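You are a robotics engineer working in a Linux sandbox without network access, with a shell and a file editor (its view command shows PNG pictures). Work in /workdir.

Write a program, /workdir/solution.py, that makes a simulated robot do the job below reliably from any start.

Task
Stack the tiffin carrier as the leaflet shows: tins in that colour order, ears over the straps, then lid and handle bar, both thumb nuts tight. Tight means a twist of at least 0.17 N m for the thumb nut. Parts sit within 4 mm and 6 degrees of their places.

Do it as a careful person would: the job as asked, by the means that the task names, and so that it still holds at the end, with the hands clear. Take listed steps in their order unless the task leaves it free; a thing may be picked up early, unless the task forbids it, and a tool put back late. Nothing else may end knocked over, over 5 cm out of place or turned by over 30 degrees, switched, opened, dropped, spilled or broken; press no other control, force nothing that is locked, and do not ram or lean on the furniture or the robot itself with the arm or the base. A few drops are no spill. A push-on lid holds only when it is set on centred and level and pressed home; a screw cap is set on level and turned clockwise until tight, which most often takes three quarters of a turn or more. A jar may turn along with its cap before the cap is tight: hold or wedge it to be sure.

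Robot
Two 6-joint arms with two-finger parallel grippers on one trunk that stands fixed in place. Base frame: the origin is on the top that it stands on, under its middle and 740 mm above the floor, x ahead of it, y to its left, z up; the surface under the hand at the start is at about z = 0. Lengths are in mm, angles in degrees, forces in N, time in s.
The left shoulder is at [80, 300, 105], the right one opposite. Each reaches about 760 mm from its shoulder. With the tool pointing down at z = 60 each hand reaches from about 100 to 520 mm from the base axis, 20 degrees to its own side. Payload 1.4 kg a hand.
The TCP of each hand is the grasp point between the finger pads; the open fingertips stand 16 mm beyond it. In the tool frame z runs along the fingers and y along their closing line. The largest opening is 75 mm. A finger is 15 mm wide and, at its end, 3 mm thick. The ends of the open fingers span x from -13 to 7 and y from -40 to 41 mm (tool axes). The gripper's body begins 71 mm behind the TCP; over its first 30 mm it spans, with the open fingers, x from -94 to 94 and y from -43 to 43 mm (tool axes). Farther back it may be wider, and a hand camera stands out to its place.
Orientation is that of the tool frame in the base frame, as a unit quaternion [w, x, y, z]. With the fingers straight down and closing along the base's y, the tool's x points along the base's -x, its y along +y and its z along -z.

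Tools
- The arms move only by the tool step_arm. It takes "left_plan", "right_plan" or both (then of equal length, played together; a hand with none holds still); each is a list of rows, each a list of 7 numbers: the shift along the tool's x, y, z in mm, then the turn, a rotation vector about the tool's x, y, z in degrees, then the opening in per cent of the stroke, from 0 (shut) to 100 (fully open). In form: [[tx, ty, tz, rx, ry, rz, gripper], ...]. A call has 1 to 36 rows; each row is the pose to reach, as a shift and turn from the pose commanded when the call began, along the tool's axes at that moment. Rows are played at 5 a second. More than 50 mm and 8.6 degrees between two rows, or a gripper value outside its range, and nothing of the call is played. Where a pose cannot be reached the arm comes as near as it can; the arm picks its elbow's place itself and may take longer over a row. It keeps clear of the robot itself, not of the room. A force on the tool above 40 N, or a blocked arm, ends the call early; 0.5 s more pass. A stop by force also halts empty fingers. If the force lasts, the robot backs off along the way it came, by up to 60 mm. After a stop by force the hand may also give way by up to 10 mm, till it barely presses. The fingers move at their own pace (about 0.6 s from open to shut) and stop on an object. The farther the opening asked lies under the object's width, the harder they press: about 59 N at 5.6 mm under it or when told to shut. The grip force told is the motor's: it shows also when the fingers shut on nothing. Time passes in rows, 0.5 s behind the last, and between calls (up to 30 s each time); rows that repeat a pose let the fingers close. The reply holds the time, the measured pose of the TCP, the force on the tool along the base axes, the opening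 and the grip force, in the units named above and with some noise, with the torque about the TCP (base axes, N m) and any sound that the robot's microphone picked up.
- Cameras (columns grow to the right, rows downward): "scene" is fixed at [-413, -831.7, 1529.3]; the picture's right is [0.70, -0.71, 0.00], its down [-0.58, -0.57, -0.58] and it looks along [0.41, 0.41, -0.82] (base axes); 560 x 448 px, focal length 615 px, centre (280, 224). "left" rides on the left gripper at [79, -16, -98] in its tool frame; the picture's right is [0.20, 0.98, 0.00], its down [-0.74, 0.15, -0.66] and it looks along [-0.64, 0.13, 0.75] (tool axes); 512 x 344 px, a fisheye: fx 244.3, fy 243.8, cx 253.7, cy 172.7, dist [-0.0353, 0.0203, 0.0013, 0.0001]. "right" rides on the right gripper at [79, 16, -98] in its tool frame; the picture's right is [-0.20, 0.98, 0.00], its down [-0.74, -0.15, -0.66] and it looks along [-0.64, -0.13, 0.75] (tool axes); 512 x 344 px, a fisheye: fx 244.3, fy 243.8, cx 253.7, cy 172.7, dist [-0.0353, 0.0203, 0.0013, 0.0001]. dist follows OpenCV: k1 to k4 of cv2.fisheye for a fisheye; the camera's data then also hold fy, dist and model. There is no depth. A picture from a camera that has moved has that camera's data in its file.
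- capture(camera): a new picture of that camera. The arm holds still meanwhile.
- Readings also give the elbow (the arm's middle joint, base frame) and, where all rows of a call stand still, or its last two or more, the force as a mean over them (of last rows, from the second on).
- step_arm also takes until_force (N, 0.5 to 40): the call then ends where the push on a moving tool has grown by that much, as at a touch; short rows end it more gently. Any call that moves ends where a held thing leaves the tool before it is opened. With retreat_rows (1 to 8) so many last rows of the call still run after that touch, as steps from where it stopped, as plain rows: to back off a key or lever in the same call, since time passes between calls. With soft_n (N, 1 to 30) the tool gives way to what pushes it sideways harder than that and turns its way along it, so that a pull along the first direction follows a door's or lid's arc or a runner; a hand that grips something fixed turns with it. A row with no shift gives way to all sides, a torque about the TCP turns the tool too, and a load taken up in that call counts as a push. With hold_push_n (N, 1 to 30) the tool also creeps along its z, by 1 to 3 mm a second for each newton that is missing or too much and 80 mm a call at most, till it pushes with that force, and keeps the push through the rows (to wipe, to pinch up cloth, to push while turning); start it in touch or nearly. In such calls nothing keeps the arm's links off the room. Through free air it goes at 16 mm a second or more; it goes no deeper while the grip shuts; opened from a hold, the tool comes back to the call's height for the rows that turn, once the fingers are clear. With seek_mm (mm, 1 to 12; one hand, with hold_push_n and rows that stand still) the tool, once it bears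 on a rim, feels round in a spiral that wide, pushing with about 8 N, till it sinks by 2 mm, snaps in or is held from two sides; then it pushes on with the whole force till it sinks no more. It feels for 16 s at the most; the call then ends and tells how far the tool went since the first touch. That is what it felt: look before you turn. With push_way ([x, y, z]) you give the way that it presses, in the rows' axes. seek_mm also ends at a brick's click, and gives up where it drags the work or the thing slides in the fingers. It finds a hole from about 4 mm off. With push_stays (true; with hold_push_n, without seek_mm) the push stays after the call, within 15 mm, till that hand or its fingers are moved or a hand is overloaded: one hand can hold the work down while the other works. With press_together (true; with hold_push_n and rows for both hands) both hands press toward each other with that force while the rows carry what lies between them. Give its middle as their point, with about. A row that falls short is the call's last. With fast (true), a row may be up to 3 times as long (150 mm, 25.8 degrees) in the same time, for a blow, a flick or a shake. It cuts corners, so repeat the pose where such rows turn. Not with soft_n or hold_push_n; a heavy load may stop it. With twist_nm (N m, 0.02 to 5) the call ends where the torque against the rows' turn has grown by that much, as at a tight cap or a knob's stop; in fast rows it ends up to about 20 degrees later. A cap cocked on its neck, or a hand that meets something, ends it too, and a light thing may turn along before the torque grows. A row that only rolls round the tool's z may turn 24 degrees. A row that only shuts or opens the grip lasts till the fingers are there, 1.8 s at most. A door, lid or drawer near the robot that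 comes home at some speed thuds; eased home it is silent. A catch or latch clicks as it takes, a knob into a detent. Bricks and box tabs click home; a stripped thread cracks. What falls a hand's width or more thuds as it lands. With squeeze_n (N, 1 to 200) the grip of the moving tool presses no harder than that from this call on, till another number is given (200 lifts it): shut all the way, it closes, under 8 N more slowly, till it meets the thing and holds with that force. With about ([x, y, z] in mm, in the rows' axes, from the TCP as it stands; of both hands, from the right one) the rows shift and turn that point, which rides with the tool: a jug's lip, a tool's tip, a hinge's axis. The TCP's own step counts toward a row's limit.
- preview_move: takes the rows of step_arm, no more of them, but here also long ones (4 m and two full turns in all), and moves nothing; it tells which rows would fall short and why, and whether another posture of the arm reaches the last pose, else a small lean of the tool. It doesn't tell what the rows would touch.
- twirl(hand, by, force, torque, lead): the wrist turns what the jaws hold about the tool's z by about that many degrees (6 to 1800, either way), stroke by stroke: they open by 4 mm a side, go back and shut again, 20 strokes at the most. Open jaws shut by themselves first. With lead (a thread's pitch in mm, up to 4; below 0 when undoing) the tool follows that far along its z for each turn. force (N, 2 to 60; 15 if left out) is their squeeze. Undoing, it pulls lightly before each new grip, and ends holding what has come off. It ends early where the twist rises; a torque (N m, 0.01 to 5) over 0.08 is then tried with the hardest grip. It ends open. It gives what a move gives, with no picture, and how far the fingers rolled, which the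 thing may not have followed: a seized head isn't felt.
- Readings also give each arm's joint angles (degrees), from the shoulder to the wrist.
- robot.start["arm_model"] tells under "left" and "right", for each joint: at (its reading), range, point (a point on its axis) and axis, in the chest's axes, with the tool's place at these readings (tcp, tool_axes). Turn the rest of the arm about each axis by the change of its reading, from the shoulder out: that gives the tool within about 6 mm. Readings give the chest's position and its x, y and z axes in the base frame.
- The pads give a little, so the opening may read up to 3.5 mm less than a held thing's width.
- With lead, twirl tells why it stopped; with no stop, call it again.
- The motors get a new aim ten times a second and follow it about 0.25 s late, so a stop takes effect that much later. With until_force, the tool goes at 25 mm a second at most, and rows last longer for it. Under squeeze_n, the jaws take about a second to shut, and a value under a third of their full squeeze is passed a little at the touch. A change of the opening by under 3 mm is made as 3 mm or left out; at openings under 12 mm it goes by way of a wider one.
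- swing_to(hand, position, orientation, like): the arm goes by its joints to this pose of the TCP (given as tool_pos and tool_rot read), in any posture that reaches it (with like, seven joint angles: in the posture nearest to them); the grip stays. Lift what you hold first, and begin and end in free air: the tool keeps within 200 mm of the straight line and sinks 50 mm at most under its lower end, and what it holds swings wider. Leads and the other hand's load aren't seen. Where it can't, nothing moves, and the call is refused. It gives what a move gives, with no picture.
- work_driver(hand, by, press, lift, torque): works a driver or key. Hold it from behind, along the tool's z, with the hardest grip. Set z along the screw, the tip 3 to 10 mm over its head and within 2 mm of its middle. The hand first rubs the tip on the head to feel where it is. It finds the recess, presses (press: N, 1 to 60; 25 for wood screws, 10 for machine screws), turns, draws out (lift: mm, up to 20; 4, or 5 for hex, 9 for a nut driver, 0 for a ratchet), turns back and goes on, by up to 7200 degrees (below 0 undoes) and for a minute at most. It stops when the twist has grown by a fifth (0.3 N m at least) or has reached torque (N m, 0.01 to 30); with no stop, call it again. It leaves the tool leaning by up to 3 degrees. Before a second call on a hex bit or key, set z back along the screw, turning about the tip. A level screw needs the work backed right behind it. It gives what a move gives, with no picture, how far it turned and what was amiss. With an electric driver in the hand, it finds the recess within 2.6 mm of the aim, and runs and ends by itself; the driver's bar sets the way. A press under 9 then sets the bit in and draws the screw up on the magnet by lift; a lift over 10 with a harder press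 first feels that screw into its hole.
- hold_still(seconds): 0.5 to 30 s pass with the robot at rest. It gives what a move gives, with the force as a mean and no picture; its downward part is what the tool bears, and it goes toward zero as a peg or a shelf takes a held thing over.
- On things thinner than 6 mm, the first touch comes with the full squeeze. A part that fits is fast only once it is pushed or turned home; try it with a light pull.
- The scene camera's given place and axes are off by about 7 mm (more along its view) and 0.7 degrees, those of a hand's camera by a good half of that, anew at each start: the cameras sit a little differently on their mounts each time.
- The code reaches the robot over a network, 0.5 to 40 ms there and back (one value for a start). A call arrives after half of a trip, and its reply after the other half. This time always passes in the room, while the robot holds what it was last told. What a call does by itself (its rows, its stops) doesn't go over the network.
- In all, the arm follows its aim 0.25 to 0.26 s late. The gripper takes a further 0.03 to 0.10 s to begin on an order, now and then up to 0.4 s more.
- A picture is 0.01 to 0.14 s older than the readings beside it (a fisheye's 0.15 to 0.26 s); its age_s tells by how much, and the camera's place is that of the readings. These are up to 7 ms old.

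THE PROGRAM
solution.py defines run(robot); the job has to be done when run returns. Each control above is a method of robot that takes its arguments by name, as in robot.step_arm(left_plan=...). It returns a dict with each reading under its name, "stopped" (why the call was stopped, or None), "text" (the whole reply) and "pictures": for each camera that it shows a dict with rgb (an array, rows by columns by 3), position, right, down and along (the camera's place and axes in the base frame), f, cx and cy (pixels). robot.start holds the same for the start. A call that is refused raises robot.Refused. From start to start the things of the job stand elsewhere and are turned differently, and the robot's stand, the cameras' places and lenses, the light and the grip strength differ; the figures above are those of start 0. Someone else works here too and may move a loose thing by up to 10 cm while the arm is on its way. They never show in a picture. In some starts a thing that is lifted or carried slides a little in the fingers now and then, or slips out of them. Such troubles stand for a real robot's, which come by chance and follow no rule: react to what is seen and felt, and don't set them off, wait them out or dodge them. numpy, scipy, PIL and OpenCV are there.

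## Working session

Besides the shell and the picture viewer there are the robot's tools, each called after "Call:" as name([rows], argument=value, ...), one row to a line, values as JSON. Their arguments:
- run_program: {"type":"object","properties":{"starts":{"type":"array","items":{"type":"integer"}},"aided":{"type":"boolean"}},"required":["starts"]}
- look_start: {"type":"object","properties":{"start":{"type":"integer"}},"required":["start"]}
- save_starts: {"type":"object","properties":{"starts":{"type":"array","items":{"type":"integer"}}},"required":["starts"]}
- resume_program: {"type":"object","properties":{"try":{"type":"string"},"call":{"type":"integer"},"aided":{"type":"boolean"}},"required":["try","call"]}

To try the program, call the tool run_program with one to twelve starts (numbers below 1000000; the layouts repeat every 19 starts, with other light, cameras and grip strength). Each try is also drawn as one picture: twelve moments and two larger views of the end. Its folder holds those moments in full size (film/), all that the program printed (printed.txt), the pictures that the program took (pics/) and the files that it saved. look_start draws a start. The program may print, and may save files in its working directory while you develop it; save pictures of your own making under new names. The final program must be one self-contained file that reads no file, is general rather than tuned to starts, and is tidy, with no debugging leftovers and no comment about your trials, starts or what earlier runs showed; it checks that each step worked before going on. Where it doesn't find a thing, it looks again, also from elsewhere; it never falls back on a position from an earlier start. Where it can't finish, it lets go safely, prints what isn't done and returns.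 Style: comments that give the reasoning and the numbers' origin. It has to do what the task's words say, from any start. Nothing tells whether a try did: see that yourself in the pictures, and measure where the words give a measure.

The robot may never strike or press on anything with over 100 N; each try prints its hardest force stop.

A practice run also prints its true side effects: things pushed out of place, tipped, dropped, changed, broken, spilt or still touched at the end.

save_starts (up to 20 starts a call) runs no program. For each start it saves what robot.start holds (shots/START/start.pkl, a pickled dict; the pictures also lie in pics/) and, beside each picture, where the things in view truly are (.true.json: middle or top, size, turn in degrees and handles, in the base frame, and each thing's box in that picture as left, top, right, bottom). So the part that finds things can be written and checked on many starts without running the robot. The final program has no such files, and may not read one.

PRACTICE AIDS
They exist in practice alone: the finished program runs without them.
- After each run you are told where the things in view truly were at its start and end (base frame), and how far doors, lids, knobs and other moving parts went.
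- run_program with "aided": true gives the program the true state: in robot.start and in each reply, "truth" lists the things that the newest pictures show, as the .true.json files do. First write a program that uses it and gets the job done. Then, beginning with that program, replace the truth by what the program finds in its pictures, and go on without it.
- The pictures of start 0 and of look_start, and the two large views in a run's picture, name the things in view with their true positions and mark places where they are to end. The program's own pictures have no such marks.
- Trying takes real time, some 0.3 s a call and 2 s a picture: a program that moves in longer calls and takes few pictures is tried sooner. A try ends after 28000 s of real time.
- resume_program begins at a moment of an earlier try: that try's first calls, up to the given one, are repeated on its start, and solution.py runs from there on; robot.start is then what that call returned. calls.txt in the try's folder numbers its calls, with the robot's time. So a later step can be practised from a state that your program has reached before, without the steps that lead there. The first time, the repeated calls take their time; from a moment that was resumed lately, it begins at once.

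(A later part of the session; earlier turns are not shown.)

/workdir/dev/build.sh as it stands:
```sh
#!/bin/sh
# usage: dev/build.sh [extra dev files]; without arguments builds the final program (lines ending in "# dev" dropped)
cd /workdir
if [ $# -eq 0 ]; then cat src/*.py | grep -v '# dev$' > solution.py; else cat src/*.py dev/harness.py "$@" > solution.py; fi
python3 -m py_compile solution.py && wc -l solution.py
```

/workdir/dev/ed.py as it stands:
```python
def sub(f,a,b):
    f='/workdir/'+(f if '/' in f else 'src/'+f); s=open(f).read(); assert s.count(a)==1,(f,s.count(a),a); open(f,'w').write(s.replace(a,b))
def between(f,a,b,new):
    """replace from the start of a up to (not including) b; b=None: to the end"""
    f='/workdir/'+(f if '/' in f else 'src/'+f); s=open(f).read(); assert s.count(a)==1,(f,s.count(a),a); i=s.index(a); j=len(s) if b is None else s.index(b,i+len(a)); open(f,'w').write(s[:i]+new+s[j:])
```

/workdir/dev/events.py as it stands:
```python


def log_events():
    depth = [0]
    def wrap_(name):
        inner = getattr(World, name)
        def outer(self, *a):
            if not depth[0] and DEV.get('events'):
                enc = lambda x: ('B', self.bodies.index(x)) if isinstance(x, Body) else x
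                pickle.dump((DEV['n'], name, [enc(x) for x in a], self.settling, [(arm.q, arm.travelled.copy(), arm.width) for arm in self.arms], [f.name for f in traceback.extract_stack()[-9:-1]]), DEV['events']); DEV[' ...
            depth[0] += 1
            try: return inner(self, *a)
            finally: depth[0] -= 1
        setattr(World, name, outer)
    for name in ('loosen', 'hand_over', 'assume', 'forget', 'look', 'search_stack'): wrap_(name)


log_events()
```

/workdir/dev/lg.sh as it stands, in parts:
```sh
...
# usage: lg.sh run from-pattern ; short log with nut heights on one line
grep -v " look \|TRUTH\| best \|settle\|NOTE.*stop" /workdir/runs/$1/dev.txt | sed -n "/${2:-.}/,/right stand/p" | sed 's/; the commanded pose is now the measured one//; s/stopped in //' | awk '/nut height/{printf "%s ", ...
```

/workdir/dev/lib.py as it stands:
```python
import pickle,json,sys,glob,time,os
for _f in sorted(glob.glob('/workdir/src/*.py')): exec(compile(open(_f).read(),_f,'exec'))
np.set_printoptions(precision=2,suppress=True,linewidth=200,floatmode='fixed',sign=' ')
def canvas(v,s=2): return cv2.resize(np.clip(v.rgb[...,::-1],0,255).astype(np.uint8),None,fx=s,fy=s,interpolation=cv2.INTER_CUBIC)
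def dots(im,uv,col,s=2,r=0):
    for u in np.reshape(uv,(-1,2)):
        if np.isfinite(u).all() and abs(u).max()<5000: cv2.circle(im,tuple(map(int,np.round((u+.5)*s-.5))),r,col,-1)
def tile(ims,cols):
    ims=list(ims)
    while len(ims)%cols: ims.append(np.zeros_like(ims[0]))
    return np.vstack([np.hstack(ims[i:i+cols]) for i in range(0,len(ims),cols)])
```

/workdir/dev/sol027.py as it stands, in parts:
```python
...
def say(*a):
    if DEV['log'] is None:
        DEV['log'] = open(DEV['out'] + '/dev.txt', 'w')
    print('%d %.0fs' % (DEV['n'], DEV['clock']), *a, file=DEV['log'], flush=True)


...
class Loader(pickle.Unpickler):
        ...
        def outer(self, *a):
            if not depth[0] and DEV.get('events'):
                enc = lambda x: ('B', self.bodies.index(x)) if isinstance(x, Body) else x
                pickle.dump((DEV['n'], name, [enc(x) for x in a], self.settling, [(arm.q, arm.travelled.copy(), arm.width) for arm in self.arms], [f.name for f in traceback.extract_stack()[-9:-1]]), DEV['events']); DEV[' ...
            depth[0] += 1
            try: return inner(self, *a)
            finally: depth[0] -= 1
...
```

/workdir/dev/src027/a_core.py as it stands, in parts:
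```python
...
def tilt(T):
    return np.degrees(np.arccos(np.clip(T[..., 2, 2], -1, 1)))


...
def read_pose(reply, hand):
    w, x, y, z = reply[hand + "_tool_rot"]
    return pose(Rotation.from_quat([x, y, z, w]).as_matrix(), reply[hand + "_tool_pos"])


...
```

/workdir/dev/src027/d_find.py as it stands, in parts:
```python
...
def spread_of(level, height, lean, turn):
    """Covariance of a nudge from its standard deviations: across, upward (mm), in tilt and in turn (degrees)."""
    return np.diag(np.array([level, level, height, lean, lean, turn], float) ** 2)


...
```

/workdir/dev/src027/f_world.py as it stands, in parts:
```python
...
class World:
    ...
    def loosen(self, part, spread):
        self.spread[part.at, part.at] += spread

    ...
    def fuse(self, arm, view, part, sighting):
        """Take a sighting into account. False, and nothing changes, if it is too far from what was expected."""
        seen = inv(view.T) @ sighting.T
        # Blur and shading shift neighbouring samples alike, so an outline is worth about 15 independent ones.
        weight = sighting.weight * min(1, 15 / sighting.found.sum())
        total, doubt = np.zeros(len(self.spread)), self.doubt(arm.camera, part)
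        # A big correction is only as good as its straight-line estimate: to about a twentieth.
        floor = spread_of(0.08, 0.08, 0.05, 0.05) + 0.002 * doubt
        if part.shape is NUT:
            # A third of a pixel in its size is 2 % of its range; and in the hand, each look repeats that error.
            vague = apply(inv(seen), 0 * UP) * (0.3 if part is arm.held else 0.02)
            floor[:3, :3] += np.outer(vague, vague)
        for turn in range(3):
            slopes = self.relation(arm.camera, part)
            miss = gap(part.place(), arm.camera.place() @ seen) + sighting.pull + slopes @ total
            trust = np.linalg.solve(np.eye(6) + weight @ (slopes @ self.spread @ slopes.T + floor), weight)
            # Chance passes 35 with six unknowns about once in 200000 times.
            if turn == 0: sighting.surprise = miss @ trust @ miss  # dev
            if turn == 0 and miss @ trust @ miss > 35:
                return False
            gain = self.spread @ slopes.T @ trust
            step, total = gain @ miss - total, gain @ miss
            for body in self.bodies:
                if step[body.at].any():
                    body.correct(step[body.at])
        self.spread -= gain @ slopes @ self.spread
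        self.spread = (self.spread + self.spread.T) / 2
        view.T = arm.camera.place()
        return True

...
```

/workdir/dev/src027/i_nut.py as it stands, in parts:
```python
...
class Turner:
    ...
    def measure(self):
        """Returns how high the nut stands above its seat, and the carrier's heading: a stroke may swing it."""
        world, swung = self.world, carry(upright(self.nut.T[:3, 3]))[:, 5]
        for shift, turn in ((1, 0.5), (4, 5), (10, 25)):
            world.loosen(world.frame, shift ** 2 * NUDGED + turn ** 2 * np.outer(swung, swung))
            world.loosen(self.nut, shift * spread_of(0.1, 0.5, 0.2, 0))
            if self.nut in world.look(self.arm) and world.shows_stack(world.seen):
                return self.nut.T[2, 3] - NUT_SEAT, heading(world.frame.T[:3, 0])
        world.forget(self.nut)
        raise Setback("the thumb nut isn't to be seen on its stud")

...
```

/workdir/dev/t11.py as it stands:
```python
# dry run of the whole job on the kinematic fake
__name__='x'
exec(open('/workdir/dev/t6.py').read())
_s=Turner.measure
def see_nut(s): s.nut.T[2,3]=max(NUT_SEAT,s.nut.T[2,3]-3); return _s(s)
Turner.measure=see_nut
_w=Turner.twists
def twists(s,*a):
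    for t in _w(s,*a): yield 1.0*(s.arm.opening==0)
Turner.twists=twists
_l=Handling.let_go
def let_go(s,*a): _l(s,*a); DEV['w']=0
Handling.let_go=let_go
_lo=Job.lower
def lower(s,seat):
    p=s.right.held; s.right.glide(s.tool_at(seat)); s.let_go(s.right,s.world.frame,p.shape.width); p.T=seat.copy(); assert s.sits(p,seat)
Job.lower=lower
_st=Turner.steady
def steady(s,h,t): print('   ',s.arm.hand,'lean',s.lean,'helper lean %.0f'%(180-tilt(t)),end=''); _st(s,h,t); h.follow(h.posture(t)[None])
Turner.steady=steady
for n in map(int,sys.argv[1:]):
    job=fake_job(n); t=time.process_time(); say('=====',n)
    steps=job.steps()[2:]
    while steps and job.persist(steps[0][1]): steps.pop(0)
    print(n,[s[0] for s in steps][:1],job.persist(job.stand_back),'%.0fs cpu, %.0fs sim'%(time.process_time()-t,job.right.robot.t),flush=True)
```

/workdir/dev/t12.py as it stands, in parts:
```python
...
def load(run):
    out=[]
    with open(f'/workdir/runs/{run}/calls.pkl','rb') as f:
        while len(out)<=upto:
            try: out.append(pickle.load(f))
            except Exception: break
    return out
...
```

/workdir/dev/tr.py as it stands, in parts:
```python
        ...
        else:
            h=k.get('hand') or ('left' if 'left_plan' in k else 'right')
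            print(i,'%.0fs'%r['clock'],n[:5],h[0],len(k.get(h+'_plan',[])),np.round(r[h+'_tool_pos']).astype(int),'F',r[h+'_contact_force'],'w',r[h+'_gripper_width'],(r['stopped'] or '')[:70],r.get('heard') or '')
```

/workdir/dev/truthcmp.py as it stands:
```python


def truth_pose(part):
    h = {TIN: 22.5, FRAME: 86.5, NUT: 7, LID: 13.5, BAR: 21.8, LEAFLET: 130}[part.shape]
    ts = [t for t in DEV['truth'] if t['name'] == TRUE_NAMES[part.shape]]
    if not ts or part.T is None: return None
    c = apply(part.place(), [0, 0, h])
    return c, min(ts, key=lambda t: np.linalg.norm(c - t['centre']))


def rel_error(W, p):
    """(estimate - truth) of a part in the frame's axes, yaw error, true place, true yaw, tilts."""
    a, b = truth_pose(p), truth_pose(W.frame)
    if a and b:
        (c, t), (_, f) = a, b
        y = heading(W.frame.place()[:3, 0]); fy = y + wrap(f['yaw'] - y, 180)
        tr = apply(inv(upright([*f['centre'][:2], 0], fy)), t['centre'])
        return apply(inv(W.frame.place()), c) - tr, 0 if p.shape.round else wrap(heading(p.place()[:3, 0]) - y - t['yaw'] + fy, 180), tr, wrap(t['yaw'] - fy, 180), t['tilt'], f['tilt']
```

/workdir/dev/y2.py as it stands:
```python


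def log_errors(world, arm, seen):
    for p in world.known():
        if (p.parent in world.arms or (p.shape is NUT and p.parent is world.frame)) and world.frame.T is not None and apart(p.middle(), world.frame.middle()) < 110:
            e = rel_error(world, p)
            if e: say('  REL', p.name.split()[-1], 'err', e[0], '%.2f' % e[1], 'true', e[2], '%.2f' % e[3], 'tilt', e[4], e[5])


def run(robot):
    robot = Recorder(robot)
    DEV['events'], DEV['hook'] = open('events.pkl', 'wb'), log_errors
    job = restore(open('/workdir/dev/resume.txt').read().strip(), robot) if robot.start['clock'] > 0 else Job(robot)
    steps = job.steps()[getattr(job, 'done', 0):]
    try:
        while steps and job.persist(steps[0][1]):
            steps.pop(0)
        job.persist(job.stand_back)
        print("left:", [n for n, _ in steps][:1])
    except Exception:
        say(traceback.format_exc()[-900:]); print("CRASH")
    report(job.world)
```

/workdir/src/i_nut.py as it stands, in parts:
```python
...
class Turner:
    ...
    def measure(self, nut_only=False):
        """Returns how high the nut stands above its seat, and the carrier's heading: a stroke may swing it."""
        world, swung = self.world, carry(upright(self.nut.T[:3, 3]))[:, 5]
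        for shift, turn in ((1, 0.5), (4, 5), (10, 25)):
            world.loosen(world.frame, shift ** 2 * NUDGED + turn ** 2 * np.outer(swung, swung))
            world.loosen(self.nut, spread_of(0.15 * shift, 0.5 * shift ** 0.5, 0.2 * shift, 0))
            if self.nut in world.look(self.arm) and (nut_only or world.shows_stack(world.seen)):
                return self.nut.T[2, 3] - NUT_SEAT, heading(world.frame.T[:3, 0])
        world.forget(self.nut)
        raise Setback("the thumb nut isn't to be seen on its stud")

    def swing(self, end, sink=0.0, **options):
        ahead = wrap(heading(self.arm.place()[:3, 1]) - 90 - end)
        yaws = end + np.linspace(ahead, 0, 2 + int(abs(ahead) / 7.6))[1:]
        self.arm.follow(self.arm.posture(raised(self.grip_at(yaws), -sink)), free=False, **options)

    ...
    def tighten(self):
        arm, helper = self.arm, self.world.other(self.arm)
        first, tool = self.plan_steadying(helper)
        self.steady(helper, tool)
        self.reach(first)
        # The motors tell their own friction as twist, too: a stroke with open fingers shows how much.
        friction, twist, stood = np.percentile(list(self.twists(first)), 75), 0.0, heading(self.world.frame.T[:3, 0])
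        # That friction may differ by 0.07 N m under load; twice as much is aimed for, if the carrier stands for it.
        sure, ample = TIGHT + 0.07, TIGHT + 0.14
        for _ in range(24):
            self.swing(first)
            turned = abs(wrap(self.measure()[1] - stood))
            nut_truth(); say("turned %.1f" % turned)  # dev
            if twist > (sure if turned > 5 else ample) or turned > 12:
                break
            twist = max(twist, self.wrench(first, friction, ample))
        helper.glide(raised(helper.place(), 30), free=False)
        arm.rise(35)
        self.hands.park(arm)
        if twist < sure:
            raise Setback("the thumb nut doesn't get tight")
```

```bash
cd /workdir && export OMP_NUM_THREADS=1 OPENBLAS_NUM_THREADS=1 && cat dev/t12.py; ls runs/027_start36/ck runs/027_start24/ck; cat dev/rp.py | head -60
```

```text
# usage: t12.py sol.py run from_ck(0 = start) upto ; replays the job on the recorded replies, compares looks with the truth
import sys,glob
sol,run_,ck,upto=sys.argv[1],sys.argv[2],int(sys.argv[3]),int(sys.argv[4])
exec(open(sol).read())
if 'log_events' not in globals(): exec(open('/workdir/dev/events.py').read())
if not ck and upto>9999: DEV['events']=open(f'/workdir/runs/{run_}/events.pkl','wb')
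def load(run):
    out=[]
    with open(f'/workdir/runs/{run}/calls.pkl','rb') as f:
        while len(out)<=upto:
            try: out.append(pickle.load(f))
            except Exception: break
    return out
class Done(BaseException): pass
class Tape:
    class Refused(Exception): pass
    def __init__(s,calls,i): s.calls,s.i=calls,i; s.start=s.dec(calls[0][2])
    def dec(s,r):
        r=dict(r); r['pictures']={k:{**p,'rgb':cv2.imdecode(p['rgb'],1)} for k,p in r.get('pictures',{}).items()}; return r
    def __getattr__(s,name):
        def call(**kw):
            s.i+=1; DEV['n']=s.i
            if s.i>=len(s.calls): raise Done
            n,k,r=s.calls[s.i]
            if n!=name: print('DIVERGED',s.i,n,name); raise Done
            if 'refused' in r: raise s.Refused(r['refused'])
            noted(name,r); return s.dec(r)
        return call
calls=load(run_); rb=Tape(calls,ck)
DEV.update(out='/tmp',log=sys.stdout,overlay=False)
job=restore(f'/workdir/runs/{run_}/ck/{ck}.pkl',rb) if ck else Job(rb)
def hook(W,arm,seen):
    out=[]
    for p in [arm.held,W.frame]:
        if p is None or p.T is None: continue
        ts=[t for t in DEV['truth'] if t['name']==TRUE_NAMES[p.shape]]
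        if not ts: continue
        h={TIN:22.5,FRAME:86.5,NUT:7,LID:13.5,BAR:21.8}[p.shape]
        c=apply(p.place(),[0,0,h]); t=min(ts,key=lambda t:np.linalg.norm(c-t['centre']))
        out.append('%s err %s yaw %.1f tilt %.1f/%.1f'%(p.name[:5],(c-t['centre']).round(1),wrap(heading(p.place()[:3,0])-t['yaw'],180),tilt(p.place()),t['tilt']))
    print('      ',' | '.join(out))
    if arm.held and W.frame.T is not None:
        ts=[t for t in DEV['truth'] if t['name']==TRUE_NAMES[arm.held.shape]]; fs=[t for t in DEV['truth'] if t['name']==TRUE_NAMES[FRAME]]
        if ts and fs:
            p=arm.held; h={TIN:22.5,FRAME:86.5,NUT:7,LID:13.5,BAR:21.8}[p.shape]; c=apply(p.place(),[0,0,h]); t=min(ts,key=lambda t:np.linalg.norm(c-t['centre'])); f=fs[0]
            est=apply(inv(W.frame.place()),c); y=heading(W.frame.place()[:3,0]); fy=y+wrap(f['yaw']-y,180)
            tr=apply(inv(upright([*f['centre'][:2],0],fy)),t['centre'])
            print('       REL',p.name[:5],'est-true',(est-tr).round(1),'yaw %.1f'%wrap(heading(p.place()[:3,0])-y-t['yaw']+fy,180),'true',tr.round(1),'%.0f'%wrap(t['yaw']-fy,180),'tilt',t['tilt'],f['tilt'],'fr',arm.friction)
DEV['hook']=hook
steps=job.steps()[getattr(job,'done',0):]
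try:
    while steps and job.persist(steps[0][1]): steps.pop(0)
except Done: pass
report(job.world)
runs/027_start24/ck:
166.pkl
229.pkl
262.pkl
30.pkl
300.pkl
34.pkl
499.pkl
677.pkl
794.pkl
876.pkl
879.pkl
98.pkl

runs/027_start36/ck:
1054.pkl
1125.pkl
1128.pkl
180.pkl
241.pkl
299.pkl
328.pkl
403.pkl
615.pkl
827.pkl
89.pkl
93.pkl
# replay helpers: exec after lib.py
exec(open('/workdir/dev/harness.py').read())
def load(run):
    out=[]
    with open(glob.glob(f'/workdir/runs/{run}/calls.pkl')[0],'rb') as f:
        while True:
            try: n,k,r=pickle.load(f)
            except Exception: break
            for p in r.get('pictures',{}).values(): p['rgb']=cv2.imdecode(p['rgb'],1)
            out.append((n,k,r))
    return out
class Replayer:
    class Refused(Exception): pass
    def __init__(s,calls): s.calls,s.start,s.i=calls,calls[0][2],0
    def hold_still(s,**k): return s.calls[s.i-1][2]
    def capture(s,**k): return s.calls[s.i][2]
def truth_of(r,shape):
    out=[]
    for t in r.get('truth') or []:
        if t['name']==TRUE_NAMES[shape]: out.append((upright([*t['centre'][:2],t['foot_top_z'][0]],t['yaw']),t))
    return out
def relook(run,upto=10**9,out=None,overlay=False,each=None):
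    calls=load(run); rb=Replayer(calls); W=World(rb)
    DEV.update(out=out or f'/tmp/rp/{run}',log=None,overlay=overlay); os.makedirs(DEV['out'],exist_ok=True)
    for i,(n,k,r) in enumerate(calls[:upto+1]):
        rb.i=DEV['n']=i
        if 'left_tool_pos' in r:
            for a in W.arms: a.note(r)
        if n=='capture':
            a=next(a for a in W.arms if a.hand==k['camera']); seen=W.look(a)
            if each: each(W,a,seen,i,r)
    return W,calls
```

```bash
cd /workdir && export OMP_NUM_THREADS=1 OPENBLAS_NUM_THREADS=1 && cat src/*.py dev/harness.py dev/events.py dev/truthcmp.py dev/y2.py | sed 's/^            if turn == 0: sighting.surprise = miss @ trust @ miss  # dev/&\n            if turn == 0 and part.shape is NUT: print("   miss", miss, "sd", np.sqrt((slopes @ self.spread @ slopes.T).diagonal()), "terms", miss * (trust @ miss), "eye", unit(apply(inv(seen), 0*UP)))/' > /tmp/solx.py && python3 dev/t12.py /tmp/solx.py 027_start36 827 906 | cut -c1-260 | grep -v "^       \|REL" | tail -40;  python3 dev/t12.py /tmp/solx.py 027_start24 499 570 | grep " look \|DIVER" | tail -5 | cut -c1-200
```

```text
828 1231s best r 1883 room 10.0 margin 14.8 cost 4.0 [ 11.00  11.00 -13.00 -17.00  12.00 -30.00]
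   miss [ 0.22 -0.32  0.18  0.62 -0.75  0.08] sd [0.24 0.22 0.27 0.28 0.27 3.26] terms [-0.26  1.63  0.32  0.71  0.08  0.00] eye [0.52 0.21 0.83]
   miss [-0.58  0.08 -0.43 -0.20  0.40  0.89] sd [0.27 0.53 0.42 0.44 0.46 3.25] terms [ 4.54 -0.04  1.41  0.02 -0.50  0.00] eye [-0.38  0.40  0.84]
831 1236s look r 0.2 lid3:1.00/34/2 bar6:1.00/32/20 nut7:1.00/18/2 nut8:0.98/65/5 lea5:1.00/40/2 | 
832 1238s settle 0 [-0.47 -0.50  1.21 -0.37 -0.50 -0.10]
833 1239s press F [-0.5, -0.6, 9.6] T [-0.02, 0.05, -0.03] Tz 0.036 w 12.8 0.0 q [ 11  11  -3 -24  11 -30] 
833 1239s [-1.80 -1.74 -3.78] lean 21.546392140633202
   miss [ 0.10 -0.98  0.04  0.62  0.21  1.11] sd [0.34 0.44 0.57 0.34 0.34 3.26] terms [ 0.30  1.88 -0.06  0.47  0.12  0.00] eye [-0.31 -0.84  0.45]
   miss [  2.07 -10.79  -2.95  -2.04   0.45  -0.08] sd [0.39 0.42 0.35 0.42 0.44 3.25] terms [-3.86 -0.42  5.99  0.94 -0.27 -0.00] eye [-0.28  0.92  0.27]
836 1244s look l 0.5 lid3:0.88/50/9 tin1:0.73/39/4 nut7:0.89/64/3 nut8:0.90/27/2 lea5:1.00/47/2 | bar6:0.57/42/-1
   miss [-0.40 -2.11  0.60  0.24 -0.83  0.13] sd [0.32 0.42 0.58 0.39 0.38 3.26] terms [-1.09  2.95  0.24  0.14  0.73  0.00] eye [-0.38 -0.90  0.20]
855 1261s look l 0.8 lid3:0.74/48/29 tin1:0.65/21/13 tin2:0.78/25/13 nut7:0.81/55/3 fra4:0.75/26/3 lea5:1.00/51/10 | bar6:0.39/34/-1
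855 1261s TRUTH  [('handl', [354.0, -160.0, 179.0], 91.0, 0), ('thumb', [355.0, -229.0, 170.0], -127.0, 0), ('thumb', [353.0, -92.0, 170.0], -83.0, 0)]
855 1261s turned 0.1
867 1271s settle 11 [-1.70 -2.67  1.67 -9.04 -0.24 -8.99]
DIVERGED 877 hold_still step_arm
877 1279s right stand [ 3.86  0.38 -0.32 -0.14 -0.41  0.09] off [ 0.14 -0.28  0.09  0.40  0.95 -3.61] bend [0.00 0.04 0.05 0.52 1.21 0.46] cam [ 74.90  16.61 -97.53] +- [0.61 0.25 0.23] fr [ 0.01 -0.04 -0.07 -0.10 -0.17 -0.11]
877 1279s left stand [-1.96  1.80 -0.65 -0.07 -0.69  0.28] off [ 0.40  0.03 -0.18  0.22  0.41 -1.66] bend [0.00 0.04 0.09 0.55 1.24 0.51] cam [ 79.72 -14.45 -96.00] +- [0.65 0.30 0.31] fr [-0.17  0.17  0.07 -0.01 -0.10 -0.10]
877 1279s tin ([351.7, -151.9, 7.8], 91.7, 0.1)
877 1279s tin ([352.2, -153.4, 90.4], 91.6, 0.2)
877 1279s tin ([352.8, -152.7, 48.9], 91.4, 0.2)
877 1279s lid ([351.8, -153.3, 128.8], 86.2, 0.2)
877 1279s frame ([351.7, -152.8, 0.0], 91.4, 0.2)
877 1279s leaflet ([534.5, -129.3, 0.3], -0.2, 0.1)
877 1279s handle bar ([352.2, -153.3, 157.1], 91.7, 0.1)
877 1279s thumb nut ([350.4, -84.9, 163.0], -143.8, 0.0)
877 1279s thumb nut ([353.4, -221.7, 163.3], -7.7, 0.7)
550 762s look r 0.2 lid3:0.92/46/2 tin2:0.97/38/2 tin0:0.83/21/2 nut8:1.00/66/0 bar6:0.83/50/2 nut7:0.88/50/1 fra4:0.67/30/0 lea5:1.00/54/1 | 
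553 765s look r 0.2 lid3:0.94/45/1 tin2:0.90/46/3 tin0:0.81/19/3 nut8:0.90/66/1 bar6:0.72/45/8 fra4:0.67/26/8 lea5:0.98/44/3 | nut7:0.82/20/-1
556 768s look r 0.3 lid3:0.95/42/2 tin2:0.93/44/2 tin0:0.76/19/3 tin1:0.62/24/3 nut8:0.76/61/1 fra4:0.90/50/2 lea5:1.00/37/3 | 
562 783s look r 0.3 lid3:0.91/42/1 tin2:0.98/43/2 nut8:0.72/73/1 fra4:0.73/50/2 lea5:1.00/37/2 | tin1:0.53/30/-1
DIVERGED 563 hold_still step_arm
```

```bash
cd /workdir && export OMP_NUM_THREADS=1 OPENBLAS_NUM_THREADS=1 && cat dev/sol027.py | sed 's/^            if turn == 0: sighting.surprise = miss @ trust @ miss  # dev/&\n            if turn == 0 and part.shape is NUT: print("   miss", miss, "sd", np.sqrt((slopes @ self.spread @ slopes.T).diagonal()), "terms", miss * (trust @ miss), "eye", unit(apply(inv(seen), 0*UP)))/' > /tmp/solx.py && python3 dev/t12.py /tmp/solx.py 027_start36 827 974 | cut -c1-260 | grep -v "^       \|REL" | grep -B3 "^90[0-4] .*look\|^9[67][0-9] .*look"
```

```text
878 1280s turned 0.3
880 1282s settle 2 [-0.16  0.88  0.25 -0.08 -0.11 -0.01]
896 1294s twist [0.02 0.14 0.15 0.35 0.16 0.24 0.34 0.21 0.26 0.23 0.27 0.32 0.62 0.21 0.32] friction 0.10
900 1298s look l 0.8 lid3:0.69/49/27 lea5:0.98/51/10 | tin2:0.58/43/-1 nut7:0.51/49/-1 bar6:0.41/25/-1 fra4:0.47/23/-1
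   miss [-5.73  4.00 -0.34 -6.07  0.73 -5.61] sd [2.95 2.16 1.17 0.59 0.59 4.43] terms [ 1.84  1.75 -0.02 44.62  0.57  0.00] eye [-0.23 -0.96  0.13]
   miss [-5.73  4.00 -0.34 -6.07  0.73 -5.61] sd [13.15 11.28  1.27  0.66  0.66 10.18] terms [ 0.08  0.18  0.05 39.53  0.49  0.00] eye [-0.23 -0.96  0.13]
902 1300s look l 0.9 lid3:0.73/50/3 fra4:0.60/31/6 lea5:0.98/51/3 | tin1:0.43/28/-1 tin2:0.60/43/-1 nut7:0.78/53/40 bar6:0.47/32/-1
   miss [-0.39 -1.73 -0.61 -6.42  1.16  0.43] sd [0.50 0.60 1.96 0.87 0.86 3.27] terms [-0.18  0.18  0.10 37.40  1.28 -0.00] eye [-0.23 -0.97  0.12]
   miss [-0.39 -1.73 -0.61 -6.42  1.16  0.43] sd [4.55 3.96 2.03 0.92 0.91 4.59] terms [-0.00 -0.00  0.09 34.53  1.15 -0.00] eye [-0.23 -0.97  0.12]
904 1302s look l 0.8 lid3:0.76/47/1 tin1:0.61/29/17 tin2:0.76/44/5 fra4:0.75/25/5 lea5:0.98/51/2 | nut7:0.83/51/36 bar6:0.33/34/-1
--
956 1368s turned 0.1
957 1370s settle 1 [ 0.52  0.54  0.06 -0.31  0.05 -0.47]
964 1376s twist [0.17 0.30 0.30 0.58 0.31 0.63] friction 0.08
968 1378s look l 0.8 lid3:0.69/50/12 lea5:1.00/52/8 | tin1:0.57/49/-1 tin2:0.53/55/-1 nut7:0.46/67/-1 bar6:0.47/28/-1 fra4:0.40/28/-1
   miss [ 1.01 -0.36 -1.13  3.07 -6.23  0.11] sd [0.48 0.50 1.16 0.69 0.68 1.17] terms [ 1.14  0.88  0.74 12.40 42.55 -0.00] eye [0.87 0.47 0.12]
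   miss [ 1.01 -0.36 -1.13  3.07 -6.23  0.11] sd [3.49 5.39 1.27 0.75 0.75 3.63] terms [-0.04  0.02  0.74 10.58 39.17 -0.00] eye [0.87 0.47 0.12]
970 1380s look l 0.7 lid3:0.71/50/2 tin2:0.63/57/12 fra4:0.67/28/2 lea5:1.00/52/2 | tin1:0.57/26/-1 nut7:0.88/56/50 bar6:0.21/36/-1 nut8:0.70/25/-1
   miss [ 1.84  0.20 -1.23  2.88 -6.28  0.24] sd [0.57 0.56 1.96 0.94 0.94 1.15] terms [ 1.54 -0.31  0.39  7.16 31.51 -0.00] eye [0.88 0.47 0.11]
   miss [ 1.84  0.20 -1.23  2.88 -6.28  0.24] sd [3.91 6.04 2.03 0.99 0.98 4.02] terms [ 0.05 -0.00  0.37  6.42 29.75 -0.00] eye [0.88 0.47 0.11]
   miss [ 2.01 -6.07 -1.75 -1.42 -1.23 -0.11] sd [0.45 0.38 0.37 0.40 0.42 3.25] terms [-3.82 -0.55 12.29  0.81  1.83 -0.00] eye [-0.38  0.91  0.14]
972 1382s look l 0.6 lid3:0.83/44/1 tin1:0.75/51/8 tin2:0.67/56/5 nut8:0.78/25/11 fra4:0.67/28/3 lea5:1.00/52/1 | nut7:0.93/56/37 bar6:0.26/41/-1
```

```bash
cd /workdir && export OMP_NUM_THREADS=1 OPENBLAS_NUM_THREADS=1 && cat > /tmp/e4.py <<'EOF'
exec(open('/workdir/dev/ed.py').read())
sub('i_nut.py', "world.loosen(self.nut, spread_of(0.15 * shift, 0.5 * shift ** 0.5, 0.2 * shift, 0))", "world.loosen(self.nut, shift * spread_of(0.1, 0.5, 0.2, 0))")
sub('f_world.py', """            floor[:3, :3] += np.outer(vague, vague)
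""", """            floor[:3, :3] += np.outer(vague, vague)
            # On its stud it is seen from the side, where its top's two edges run together and belie its tilt.
            floor += spread_of(0, 0, 3 * (part.parent is self.frame), 0)
""")
EOF
python3 /tmp/e4.py; cat > dev/tw.py <<'EOF'
# usage: tw.py runprefix ; the tightening strokes with hand and lean
import sys,glob,pickle,numpy as np
from scipy.spatial.transform import Rotation
for d in sorted(glob.glob(f'/workdir/runs/{sys.argv[1]}*')):
    L=[l.split(None,2) for l in open(d+'/dev.txt',errors='replace') if ' twist [' in l or ' turned ' in l or ' press F' in l]
    C=[]
    with open(d+'/calls.pkl','rb') as f:
        while True:
            try: n,k,r=pickle.load(f); r.pop('pictures',0); C.append((n,k,r))
            except Exception: break
    print(d[-11:])
    for n,t,rest in L:
        _,k,r=C[int(n)]; h='left' if 'left_plan' in k else 'right'
        if rest.startswith('twist'):
            w,x,y,z=r[h+'_tool_rot']; R=Rotation.from_quat([x,y,z,w]).as_matrix()
            print('   ',h[0],'%.0f'%np.degrees(np.arccos(-R[2,2])),' '.join(rest.split()[1:]).replace('0.',''),end=' ')
        elif rest.startswith('turned'): print('t',rest.split()[1])
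        else: print('  P',rest.split(']')[0][9:],end=' ')
EOF
python3 dev/tw.py 027
```

```text
027_start16
  P 0.3, -0.8, 9.6 t 0.2
    l 46 [01 07 10 06 16 19 10 18 31 21 31 18 13 19 06] friction 11 t 2.0
    l 47 [40 15 21 23 17 26 26 25 27 21 54 18 15 48 36] friction 11 t 5.0
  P -1.3, -1.5, 8.0 t 0.1
    r 26 [ 09 -01 05 07 11 -02 03 23 27 13 24 16 17 23 27] friction 08 t 0.4
    r 26 [12 21 38 41 30 35] friction 08 t 2.8
/027_start2
  P -1.0, -1.7, 9.0 t 0.1
    l 32 [13 12 04 06 15 08 08 09 11 31 14 13 17 18 26] friction 09 t 0.2
    l 32 [ 12 25 34 16 27 09 -00 -02 18 19 46 20 35 51] friction 09 t 0.2
  P -2.0, 2.2, 7.7 t 0.1
    r 27 [07 04 07 05 13 21 14 22 12 19 31 22 18 23 28] friction 06 t 1.4
    r 27 [11 12 11 08 09 08 17 40 22 36 29 29 38 35] friction 06 t 4.4
027_start20
  P 0.7, -1.1, 7.7 t 0.4
    r 31 [03 04 03 09 20 07 07 05 11 13 11 23 18 15 25] friction 08 t 0.3
    r 31 [14 41 23 25 27 20 37 33 15 24 01 13 24 32 32] friction 08 t 2.1
    r 31 [20 33 23 53 34] friction 08 t 6.1
  P -0.2, -0.2, 9.6 t 0.4
    r 22 [-05 03 06 06 17 06 -10 13 16 16 14 11 16 20 20] friction 08 t 0.4
    r 23 [11 20 21 21 28 33 31 32] friction 08 t 1.3
027_start22
  P -3.0, -2.0, 7.6   P 1.0, -0.2, 11.0   P -1.4, 0.4, 9.3 t 0.4
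    r 40 [-01 05 -01 -04 03 -00 22 -01 03 09 19 13 20 35 42] friction 09 t 0.3
    r 41 [35 15 13 13 14 15 61 56 54] friction 09 t 1.3
  P -1.1, 0.8, 8.2 t 0.2
    r 22 [02 07 02 07 05 04 13 09 14 31 36 33 22 18 32] friction 07 t 0.7
027_start24
  P 1.6, 0.3, 9.4 t 0.3
    l 50 [04 04 06 02 06 06 06 04 11 10 12 12 14 42 15] friction 09 t 0.2
    l 50 [34 25 12 06 05 03 30 14 10 26 41 21 19 39 19] friction 09 t 2.7
    l 50 [17 38 42 49] friction 09 t 5.6
  P 0.1, -1.1, 9.8 t 0.1
    r 24 [04 04 04 03 06 06 11 27 28 16 20 24 26 28 28] friction 07 t 0.2
    r 24 [ 29 16 18 23 02 -06 22 23 25 24 46 34 35] friction 07 t 1.4
027_start28
  P 0.1, 0.2, 11.9 t 0.1
    r 33 [-01 01 05 19 02 07 19 14 09 17 31 27 41 23 29] friction 06 t 0.1
    r 33 [10 14 10 22 50 25 28 27 26 13 18 15 05 15 22] friction 06 t 0.6
    r 32 [47 23 29 37 41] friction 06 t 2.8
  P -1.5, 0.0, 9.0 t 0.3
    r 24 [04 11 11 10 13 15 14 17 20 21 30 24 27 28 33] friction 05 t 1.0
    r 24 [14 23 32 38 32] friction 05 t 1.6
027_start31
  P -1.3, 0.8, 11.2 t 0.5
    r 37 [ 15 02 20 09 -02 04 08 09 22 31 05 35 12 34 43] friction 08 t 0.8
  P 0.0, 0.7, 11.8 t 0.1
    r 32 [ 11 00 -00 02 06 03 12 06 08 15 12 12 33 14 20] friction 08 t 0.4
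    r 33 [11 09 37 22 21 24 27 21 22 52 26 32 29 38] friction 08 t 4.1
027_start33
  P 0.2, 0.4, 8.6 t 0.3
    l 42 [09 06 05 07 05 07 21 13 09 13 15 13 13 12 41] friction 07 t 0.8
    l 41 [17 39 19 36 49] friction 07 t 3.5
  P -2.0, 1.3, 9.0 t 0.2
    r 28 [11 14 05 10 09 03 08 19 14 17 20 20 29 35 20] friction 08 t 0.9
    r 28 [12 11 23 37 27 32 34] friction 08 t 2.8
027_start34
  P -2.2, -0.4, 8.1 t 0.4
    l 49 [ 03 07 01 23 -00 -06 07 08 13 07 07 11 10 13 17] friction 08 t 0.4
    l 48 [20 16 19 15 50 26 31 59] friction 08 t 3.9
  P 0.1, 0.1, 11.1 t 0.1
    r 22 [06 10 21 09 12 17 14 26 08 11 14 19 19 27 39] friction 04 t 0.2
    r 22 [18 27 32 33 32] friction 04 t 1.4
027_start36
  P -0.5, -0.6, 9.6 t 0.3
    l 47 [ 01 04 02 06 17 11 07 12 14 13 17 17 46 28 -02] friction 10 t 0.3
    l 46 [02 14 15 35 16 24 34 21 26 23 27 32 62 21 32] friction 10   P 0.6, 0.5, 8.9 t 0.1
    l 47 [17 30 30 58 31 63] friction 08   P 0.0, -0.8, 8.2 t 0.2
    l 50 [05 12 24 28 38 48 65] friction 06 t 6.0
  P 0.2, 0.6, 8.3 t 0.6
    r 22 [11 11 05 13 06 33 16 15 17 17 23 32 28 30 34] friction 06 t 1.3
    r 22 [11 20 17 07 11 37 36 40] friction 06 t 2.2
/027_start7
  P 0.8, -0.1, 9.4 t 0.1
    r 35 [ 00 -05 07 13 07 05 16 07 22 27 09 12 09 09 02] friction 09 t 0.0
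    r 35 [05 11 17 14 42 13 26 23 48 36 41] friction 09 t 1.2
  P 1.4, -1.3, 8.8 t 0.1
    r 26 [-00 06 06 15 03 15 10 08 24 11 05 16 22 20 23] friction 07 t 0.3
    r 27 [18 23 18 33 26 28 29 28 30 28 45 41 38] friction 07 t 6.7
/027_start8
  P -1.6, 0.7, 9.6 t 0.0
    r 41 [ 02 06 05 -02 14 13 05 10 06 12 12 15 12 22 15] friction 08 t 0.2
    r 40 [14 10 08 26 25 23 31 30 30 29 34 35 43] friction 08 t 1.0
  P 0.1, 0.8, 9.7 t 0.1
    r 25 [-01 05 06 22 25 20 13 09 17 15 16 35 17 24 40] friction 06 t 0.3
    r 24 [15 41 31 29 32] friction 06 t 2.2
```

```bash
cd /workdir && cat > dev/tw2.py <<'EOF'
# usage: tw2.py runprefix ; true turn of each nut against the bar, from the end of running down on
import sys,glob,numpy as np
for d in sorted(glob.glob(f'/workdir/runs/{sys.argv[1]}*')):
    T=open(d+'/dev.txt',errors='replace').read()
    if 'CHECKPOINT 9' not in T: continue
    out={1:[],-1:[]}
    for l in T[T.index('CHECKPOINT 7'):].splitlines():
        if 'REL nut' in l:
            a=l.split('true [')[1]; p=list(map(float,a.split(']')[0].split())); y=float(a.split(']')[1].split()[0])
            if p[2]<171.5 and abs(abs(p[0])-68.5)<4:
                o=out[int(np.sign(p[0]))]; last=[x for x in o if x!='|']
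                if not last or abs((y-last[-1]+90)%180-90)>2.5: o.append(y)
        if 'CHECKPOINT 9' in l:
            for o in out.values(): o.append('|')
    s=''
    for o in out.values():
        prev=None; t=[]
        for x in o:
            if x=='|': t.append('|'); continue
            if prev is not None: t.append('%.0f'%((prev-x+20)%180-20))
            prev=x
        i=t.index('|'); s+='  ['+' '.join(t[max(i-3,0):])+']'
    print(d[-11:],s)
EOF
python3 dev/tw2.py 027
```

```text
027_start16   [119 107 85 | 28 14]  [93 100 25 | 26 6]
/027_start2   [105 119 14 | 29 10]  [128 123 57 | 25 8]
027_start20   [120 106 14 | 21 14]  [136 135 34 | 28 7 4]
027_start22   [120 106 22 | 20 14]  [104 120 11 | 27]
027_start24   [90 89 7 | 29 12]  [136 134 25 | 28 9]
027_start28   [135 134 7 | 26 7]  [115 136 36 | 27 12 4]
027_start31   [119 105 36 | 26]  [122 118 81 | 22 19]
027_start33   [81 67 6 | 29 5]  [134 136 127 | 27 8]
027_start34   [80 73 64 | 24 10]  [136 133 8 | 17 7]
027_start36   [90 90 41 | 27 13 7]  [135 134 8 | 25]
/027_start7   [105 117 3 | 20 18]  [134 135 6 | 21 13]
/027_start8   [135 134 23 | 28 17]  [136 133 8 | 21 5]
```

```bash
cd /workdir && cat > /tmp/e5.py <<'EOF'
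exec(open('/workdir/dev/ed.py').read())
sub('i_nut.py', """        for _ in range(24):
            self.swing(first)""", """        for strokes in range(24):
            self.swing(first)""")
sub('i_nut.py', """            if twist > (sure if turned > 5 else ample) or turned > 12:""", """            # One stroke's readings alone aren't trusted. A carrier that has turned along takes no more.
            if (strokes > 1 and twist > (sure if turned > 5 else ample)) or turned > 12:""")
EOF
python3 /tmp/e5.py; ls runs/027_start36 runs/027_start36/film
```

```text
runs/027_start36:
calls.pkl
calls.txt
ck
dev.txt
events.pkl
film
film.png
ov
pics
printed.txt
solution.py

runs/027_start36/film:
00_0s.png
01_52s.png
02_97s.png
03_158s.png
04_245s.png
05_379s.png
06_520s.png
07_716s.png
08_886s.png
09_1096s.png
10_1282s.png
11_1562s.png
```

View /workdir/runs/027_start36/film.png

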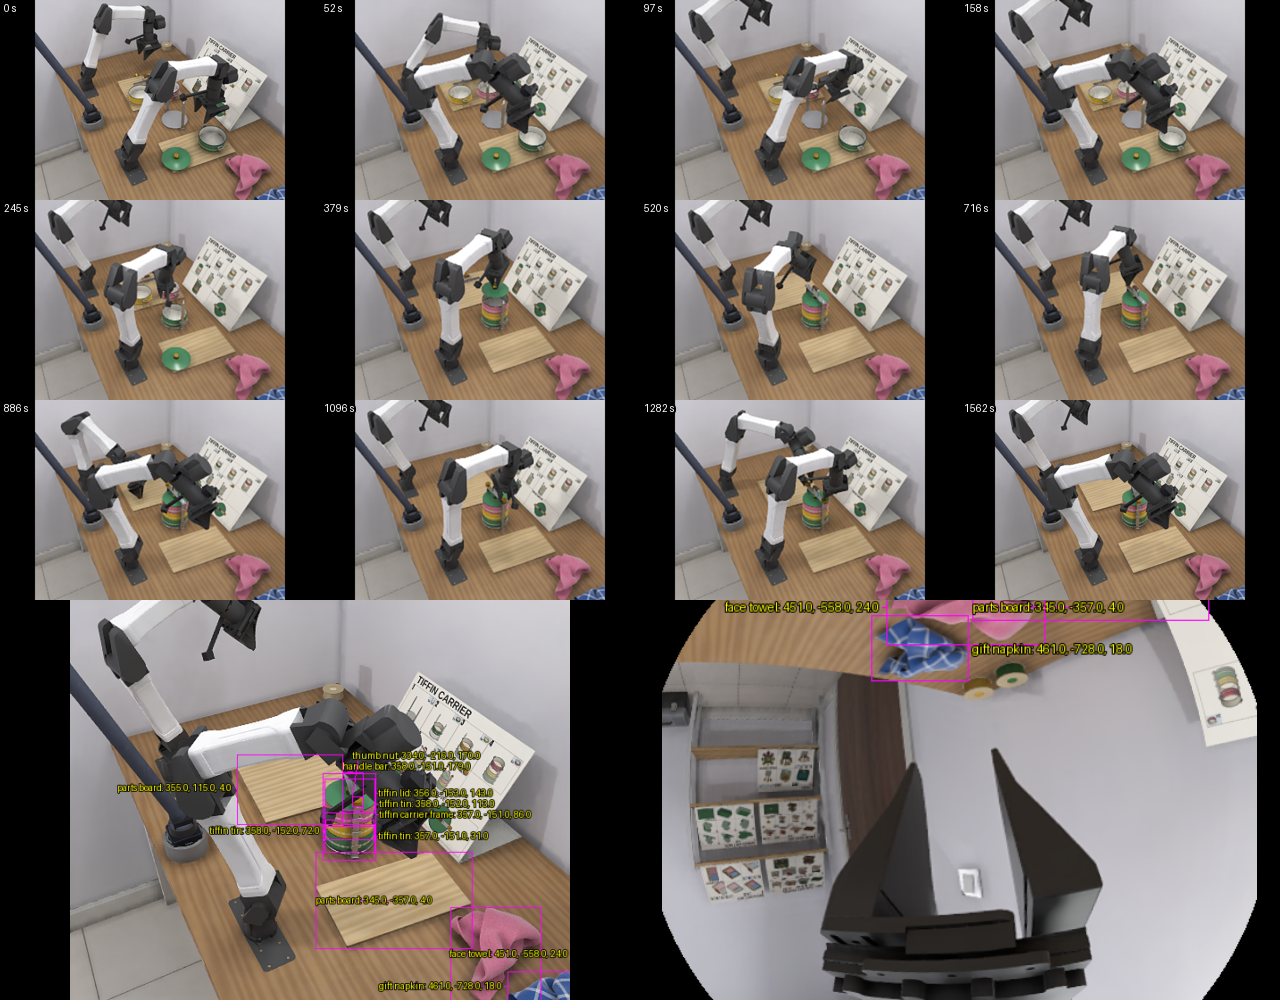

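```bash
cd /workdir && export OMP_NUM_THREADS=1 OPENBLAS_NUM_THREADS=1 && grep -a "SETBACK" runs/0{13,14,15,16,17,18,19,20,21,22,23,24,25,26,27}_*/dev.txt 2>/dev/null | grep -a "left the tool\|come along\|in the hand" | sed 's/; the commanded pose is now the measured one//' | cut -c1-210; grep -a "heard" runs/0*/dev.txt | cut -c1-200 | head -30; (python3 dev/t11.py 1 3 5 & python3 dev/t11.py 12 17 18; wait)
```

```text
runs/024_start0/dev.txt:478 666s SETBACK the right arm stopped (stopped in row 10 (right hand): the held thing left the tool) ['screw_on', 'run_down', 'swing', 'follow', 'lead']
runs/024_start0/dev.txt:492 686s SETBACK the right arm stopped (stopped in row 11 (right hand): the held thing left the tool) ['screw_on', 'run_down', 'swing', 'follow', 'lead']
runs/024_start0/dev.txt:512 720s SETBACK the right arm stopped (stopped in row 13 (right hand): the held thing left the tool) ['screw_on', 'run_down', 'swing', 'follow', 'lead']
runs/024_start0/dev.txt:532 754s SETBACK the right arm stopped (stopped in row 14 (right hand): the held thing left the tool) ['screw_on', 'run_down', 'swing', 'follow', 'lead']
runs/024_start0/dev.txt:605 874s SETBACK the thumb nut didn't come along ['screw_on', 'bring', 'take']
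runs/024_start0/dev.txt:633 916s SETBACK the thumb nut didn't come along ['screw_on', 'bring', 'take']
runs/024_start1/dev.txt:299 327s SETBACK the lid is no longer in the hand ['put_lid', 'lower', 'watch']
runs/024_start1/dev.txt:362 400s SETBACK the handle bar is no longer in the hand ['put_bar', 'bring', 'watch']
runs/024_start1/dev.txt:595 772s SETBACK the right arm stopped (stopped in row 18 (right hand): the held thing left the tool) ['screw_on', 'run_down', 'swing', 'follow', 'lead']
runs/024_start14/dev.txt:710 1046s SETBACK the right arm stopped (stopped in row 11 (right hand): the held thing left the tool) ['screw_on', 'run_down', 'swing', 'follow', 'lead']
runs/024_start14/dev.txt:724 1066s SETBACK the right arm stopped (stopped in row 12 (right hand): the held thing left the tool) ['screw_on', 'run_down', 'swing', 'follow', 'lead']
runs/024_start14/dev.txt:746 1103s SETBACK the right arm stopped (stopped in row 13 (right hand): the held thing left the tool) ['screw_on', 'run_down', 'swing', 'follow', 'lead']
runs/024_start14/dev.txt:760 1122s SETBACK the right arm stopped (stopped in row 7 (right hand): the held thing left the tool) ['screw_on', 'run_down', 'swing', 'follow', 'lead']
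runs/024_start14/dev.txt:780 1156s SETBACK the right arm stopped (stopped in row 7 (right hand): the held thing left the tool) ['screw_on', 'run_down', 'swing', 'follow', 'lead']
runs/024_start5/dev.txt:437 616s SETBACK the right arm stopped (stopped in row 16 (right hand): the held thing left the tool) ['screw_on', 'run_down', 'swing', 'follow', 'lead']
runs/024_start5/dev.txt:451 637s SETBACK the right arm stopped (stopped in row 11 (right hand): the held thing left the tool) ['screw_on', 'run_down', 'swing', 'follow', 'lead']
runs/024_start5/dev.txt:465 659s SETBACK the right arm stopped (stopped in row 18 (right hand): the held thing left the tool) ['screw_on', 'run_down', 'swing', 'follow', 'lead']
runs/024_start5/dev.txt:479 678s SETBACK the right arm stopped (stopped in row 6 (right hand): the held thing left the tool) ['screw_on', 'run_down', 'swing', 'follow', 'lead']
runs/024_start5/dev.txt:499 712s SETBACK the right arm stopped (stopped in row 13 (right hand): the held thing left the tool) ['screw_on', 'run_down', 'swing', 'follow', 'lead']
runs/024_start5/dev.txt:531 770s SETBACK the right arm stopped (stopped in row 7 (right hand): the held thing left the tool) ['screw_on', 'run_down', 'swing', 'follow', 'lead']
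runs/024_start5/dev.txt:551 805s SETBACK the right arm stopped (stopped in row 14 (right hand): the held thing left the tool) ['screw_on', 'run_down', 'swing', 'follow', 'lead']
runs/026_start10/dev.txt:1342 1180s SETBACK the thumb nut isn't to be seen in the hand ['screw_on', 'lower', 'watch']
runs/026_start10/dev.txt:2284 1970s SETBACK the thumb nut isn't to be seen in the hand ['screw_on', 'mate', 'watch']
runs/026_start10/dev.txt:2342 2040s SETBACK the thumb nut isn't to be seen in the hand ['screw_on', 'mate', 'watch']
runs/026_start10/dev.txt:2384 2097s SETBACK the thumb nut isn't to be seen in the hand ['screw_on', 'mate', 'watch']
runs/026_start11/dev.txt:172 225s SETBACK the right arm stopped (stopped in row 5 (right hand): the held thing left the tool) ['stack_tin', 'bring', 'take', 'glide', 'follow', 'lead']
runs/026_start16/dev.txt:1926 1630s SETBACK the right arm stopped (stopped in row 4 (right hand): the held thing left the tool) ['put_lid', 'bring', 'travel', 'follow', 'lead']
runs/026_start16/dev.txt:2073 1781s SETBACK the thumb nut isn't to be seen in the hand ['screw_on', 'lower', 'watch']
runs/026_start3/dev.txt:1075 973s SETBACK the thumb nut isn't to be seen in the hand ['screw_on', 'mate', 'watch']
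runs/026_start7/dev.txt:281 312s SETBACK the tin isn't to be seen in the hand ['stack_tin', 'mate', 'watch']
runs/026_start7/dev.txt:1048 930s SETBACK the tin isn't to be seen in the hand ['stack_tin', 'mate', 'watch']
runs/026_start8/dev.txt:60 109s SETBACK the tin isn't to be seen in the hand ['stack_tin', 'mate', 'watch']
runs/026_start8/dev.txt:100 161s SETBACK the right arm stopped (stopped in row 5 (right hand): the held thing left the tool) ['stack_tin', 'bring', 'travel', 'follow', 'lead']
runs/026_start8/dev.txt:186 236s SETBACK the tin isn't to be seen in the hand ['stack_tin', 'mate', 'watch']
runs/026_start8/dev.txt:397 438s SETBACK the right arm stopped (stopped in row 4 (right hand): the held thing left the tool) ['stack_tin', 'bring', 'travel', 'follow', 'lead']
runs/027_start16/dev.txt:224 249s SETBACK the right arm stopped (stopped in row 5 (right hand): the held thing left the tool) ['put_lid', 'bring', 'travel', 'follow', 'lead']
runs/027_start2/dev.txt:168 203s SETBACK the tin didn't come along ['stack_tin', 'bring', 'take']
runs/017_start3/dev.txt:505 499s NOTE step_arm {'heard': 'thud'}
runs/024_start0/dev.txt:699 1008s NOTE step_arm {'heard': 'thud'}Traceback (most recent call last):
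  File "/workdir/dev/t11.py", line 24, in <module>
    while steps and job.persist(steps[0][1]): steps.pop(0)
                    ~~~~~~~~~~~^^^^^^^^^^^^^
  File "/workdir/src/j_job.py", line 276, in persist
    step()
    ~~~~^^
  File "/workdir/src/j_job.py", line 250, in screw_on
    Turner(self, arm, nut).run_down()
    ~~~~~~~~~~~~~~~~~~~~~~~~~~~~~~~^^
  File "/workdir/src/i_nut.py", line 75, in run_down
    self.reach(yaws[0])
    ~~~~~~~~~~^^^^^^^^^
  File "/workdir/src/i_nut.py", line 52, in reach
    self.measure(nut_only=True)
    ~~~~~~~~~~~~^^^^^^^^^^^^^^^
TypeError: see_nut() got an unexpected keyword argument 'nut_only'
Traceback (most recent call last):
  File "/workdir/dev/t11.py", line 24, in <module>
    while steps and job.persist(steps[0][1]): steps.pop(0)
                    ~~~~~~~~~~~^^^^^^^^^^^^^
  File "/workdir/src/j_job.py", line 276, in persist
    step()
    ~~~~^^
  File "/workdir/src/j_job.py", line 250, in screw_on
    Turner(self, arm, nut).run_down()
    ~~~~~~~~~~~~~~~~~~~~~~~~~~~~~~~^^
  File "/workdir/src/i_nut.py", line 75, in run_down
    self.reach(yaws[0])
    ~~~~~~~~~~^^^^^^^^^
  File "/workdir/src/i_nut.py", line 52, in reach
    self.measure(nut_only=True)
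    ~~~~~~~~~~~~^^^^^^^^^^^^^^^
TypeError: see_nut() got an unexpected keyword argument 'nut_only'
```

```bash
cd /workdir && export OMP_NUM_THREADS=1 OPENBLAS_NUM_THREADS=1 && sed -i 's/def see_nut(s): \(.*\)return _s(s)/def see_nut(s,**k): \1return _s(s,**k)/' dev/t11.py && (python3 dev/t11.py 1 3 5 & python3 dev/t11.py 12 17 18; wait) && dev/build.sh dev/events.py dev/truthcmp.py dev/y2.py && cp solution.py dev/sol028.py && cp -r src dev/src028; df -h /workdir | tail -1; du -sh runs
```

```text
    right lean 37 helper lean 32    right lean 28 helper lean 4212 [] True 22s cpu, 444s sim
    right lean 28 helper lean 39    right lean 25 helper lean 711 [] True 25s cpu, 439s sim
    left lean 46 helper lean 23    right lean 22 helper lean 3817 [] True 19s cpu, 412s sim
    left lean 49 helper lean 24    right lean 25 helper lean 623 [] True 21s cpu, 404s sim
    left lean 34 helper lean 29    right lean 22 helper lean 3518 [] True 19s cpu, 410s sim
    left lean 49 helper lean 20    right lean 22 helper lean 385 [] True 19s cpu, 393s sim
2510 solution.py
/dev/vda        252G  9.0G   73G  12% /
6.9G	runs
```

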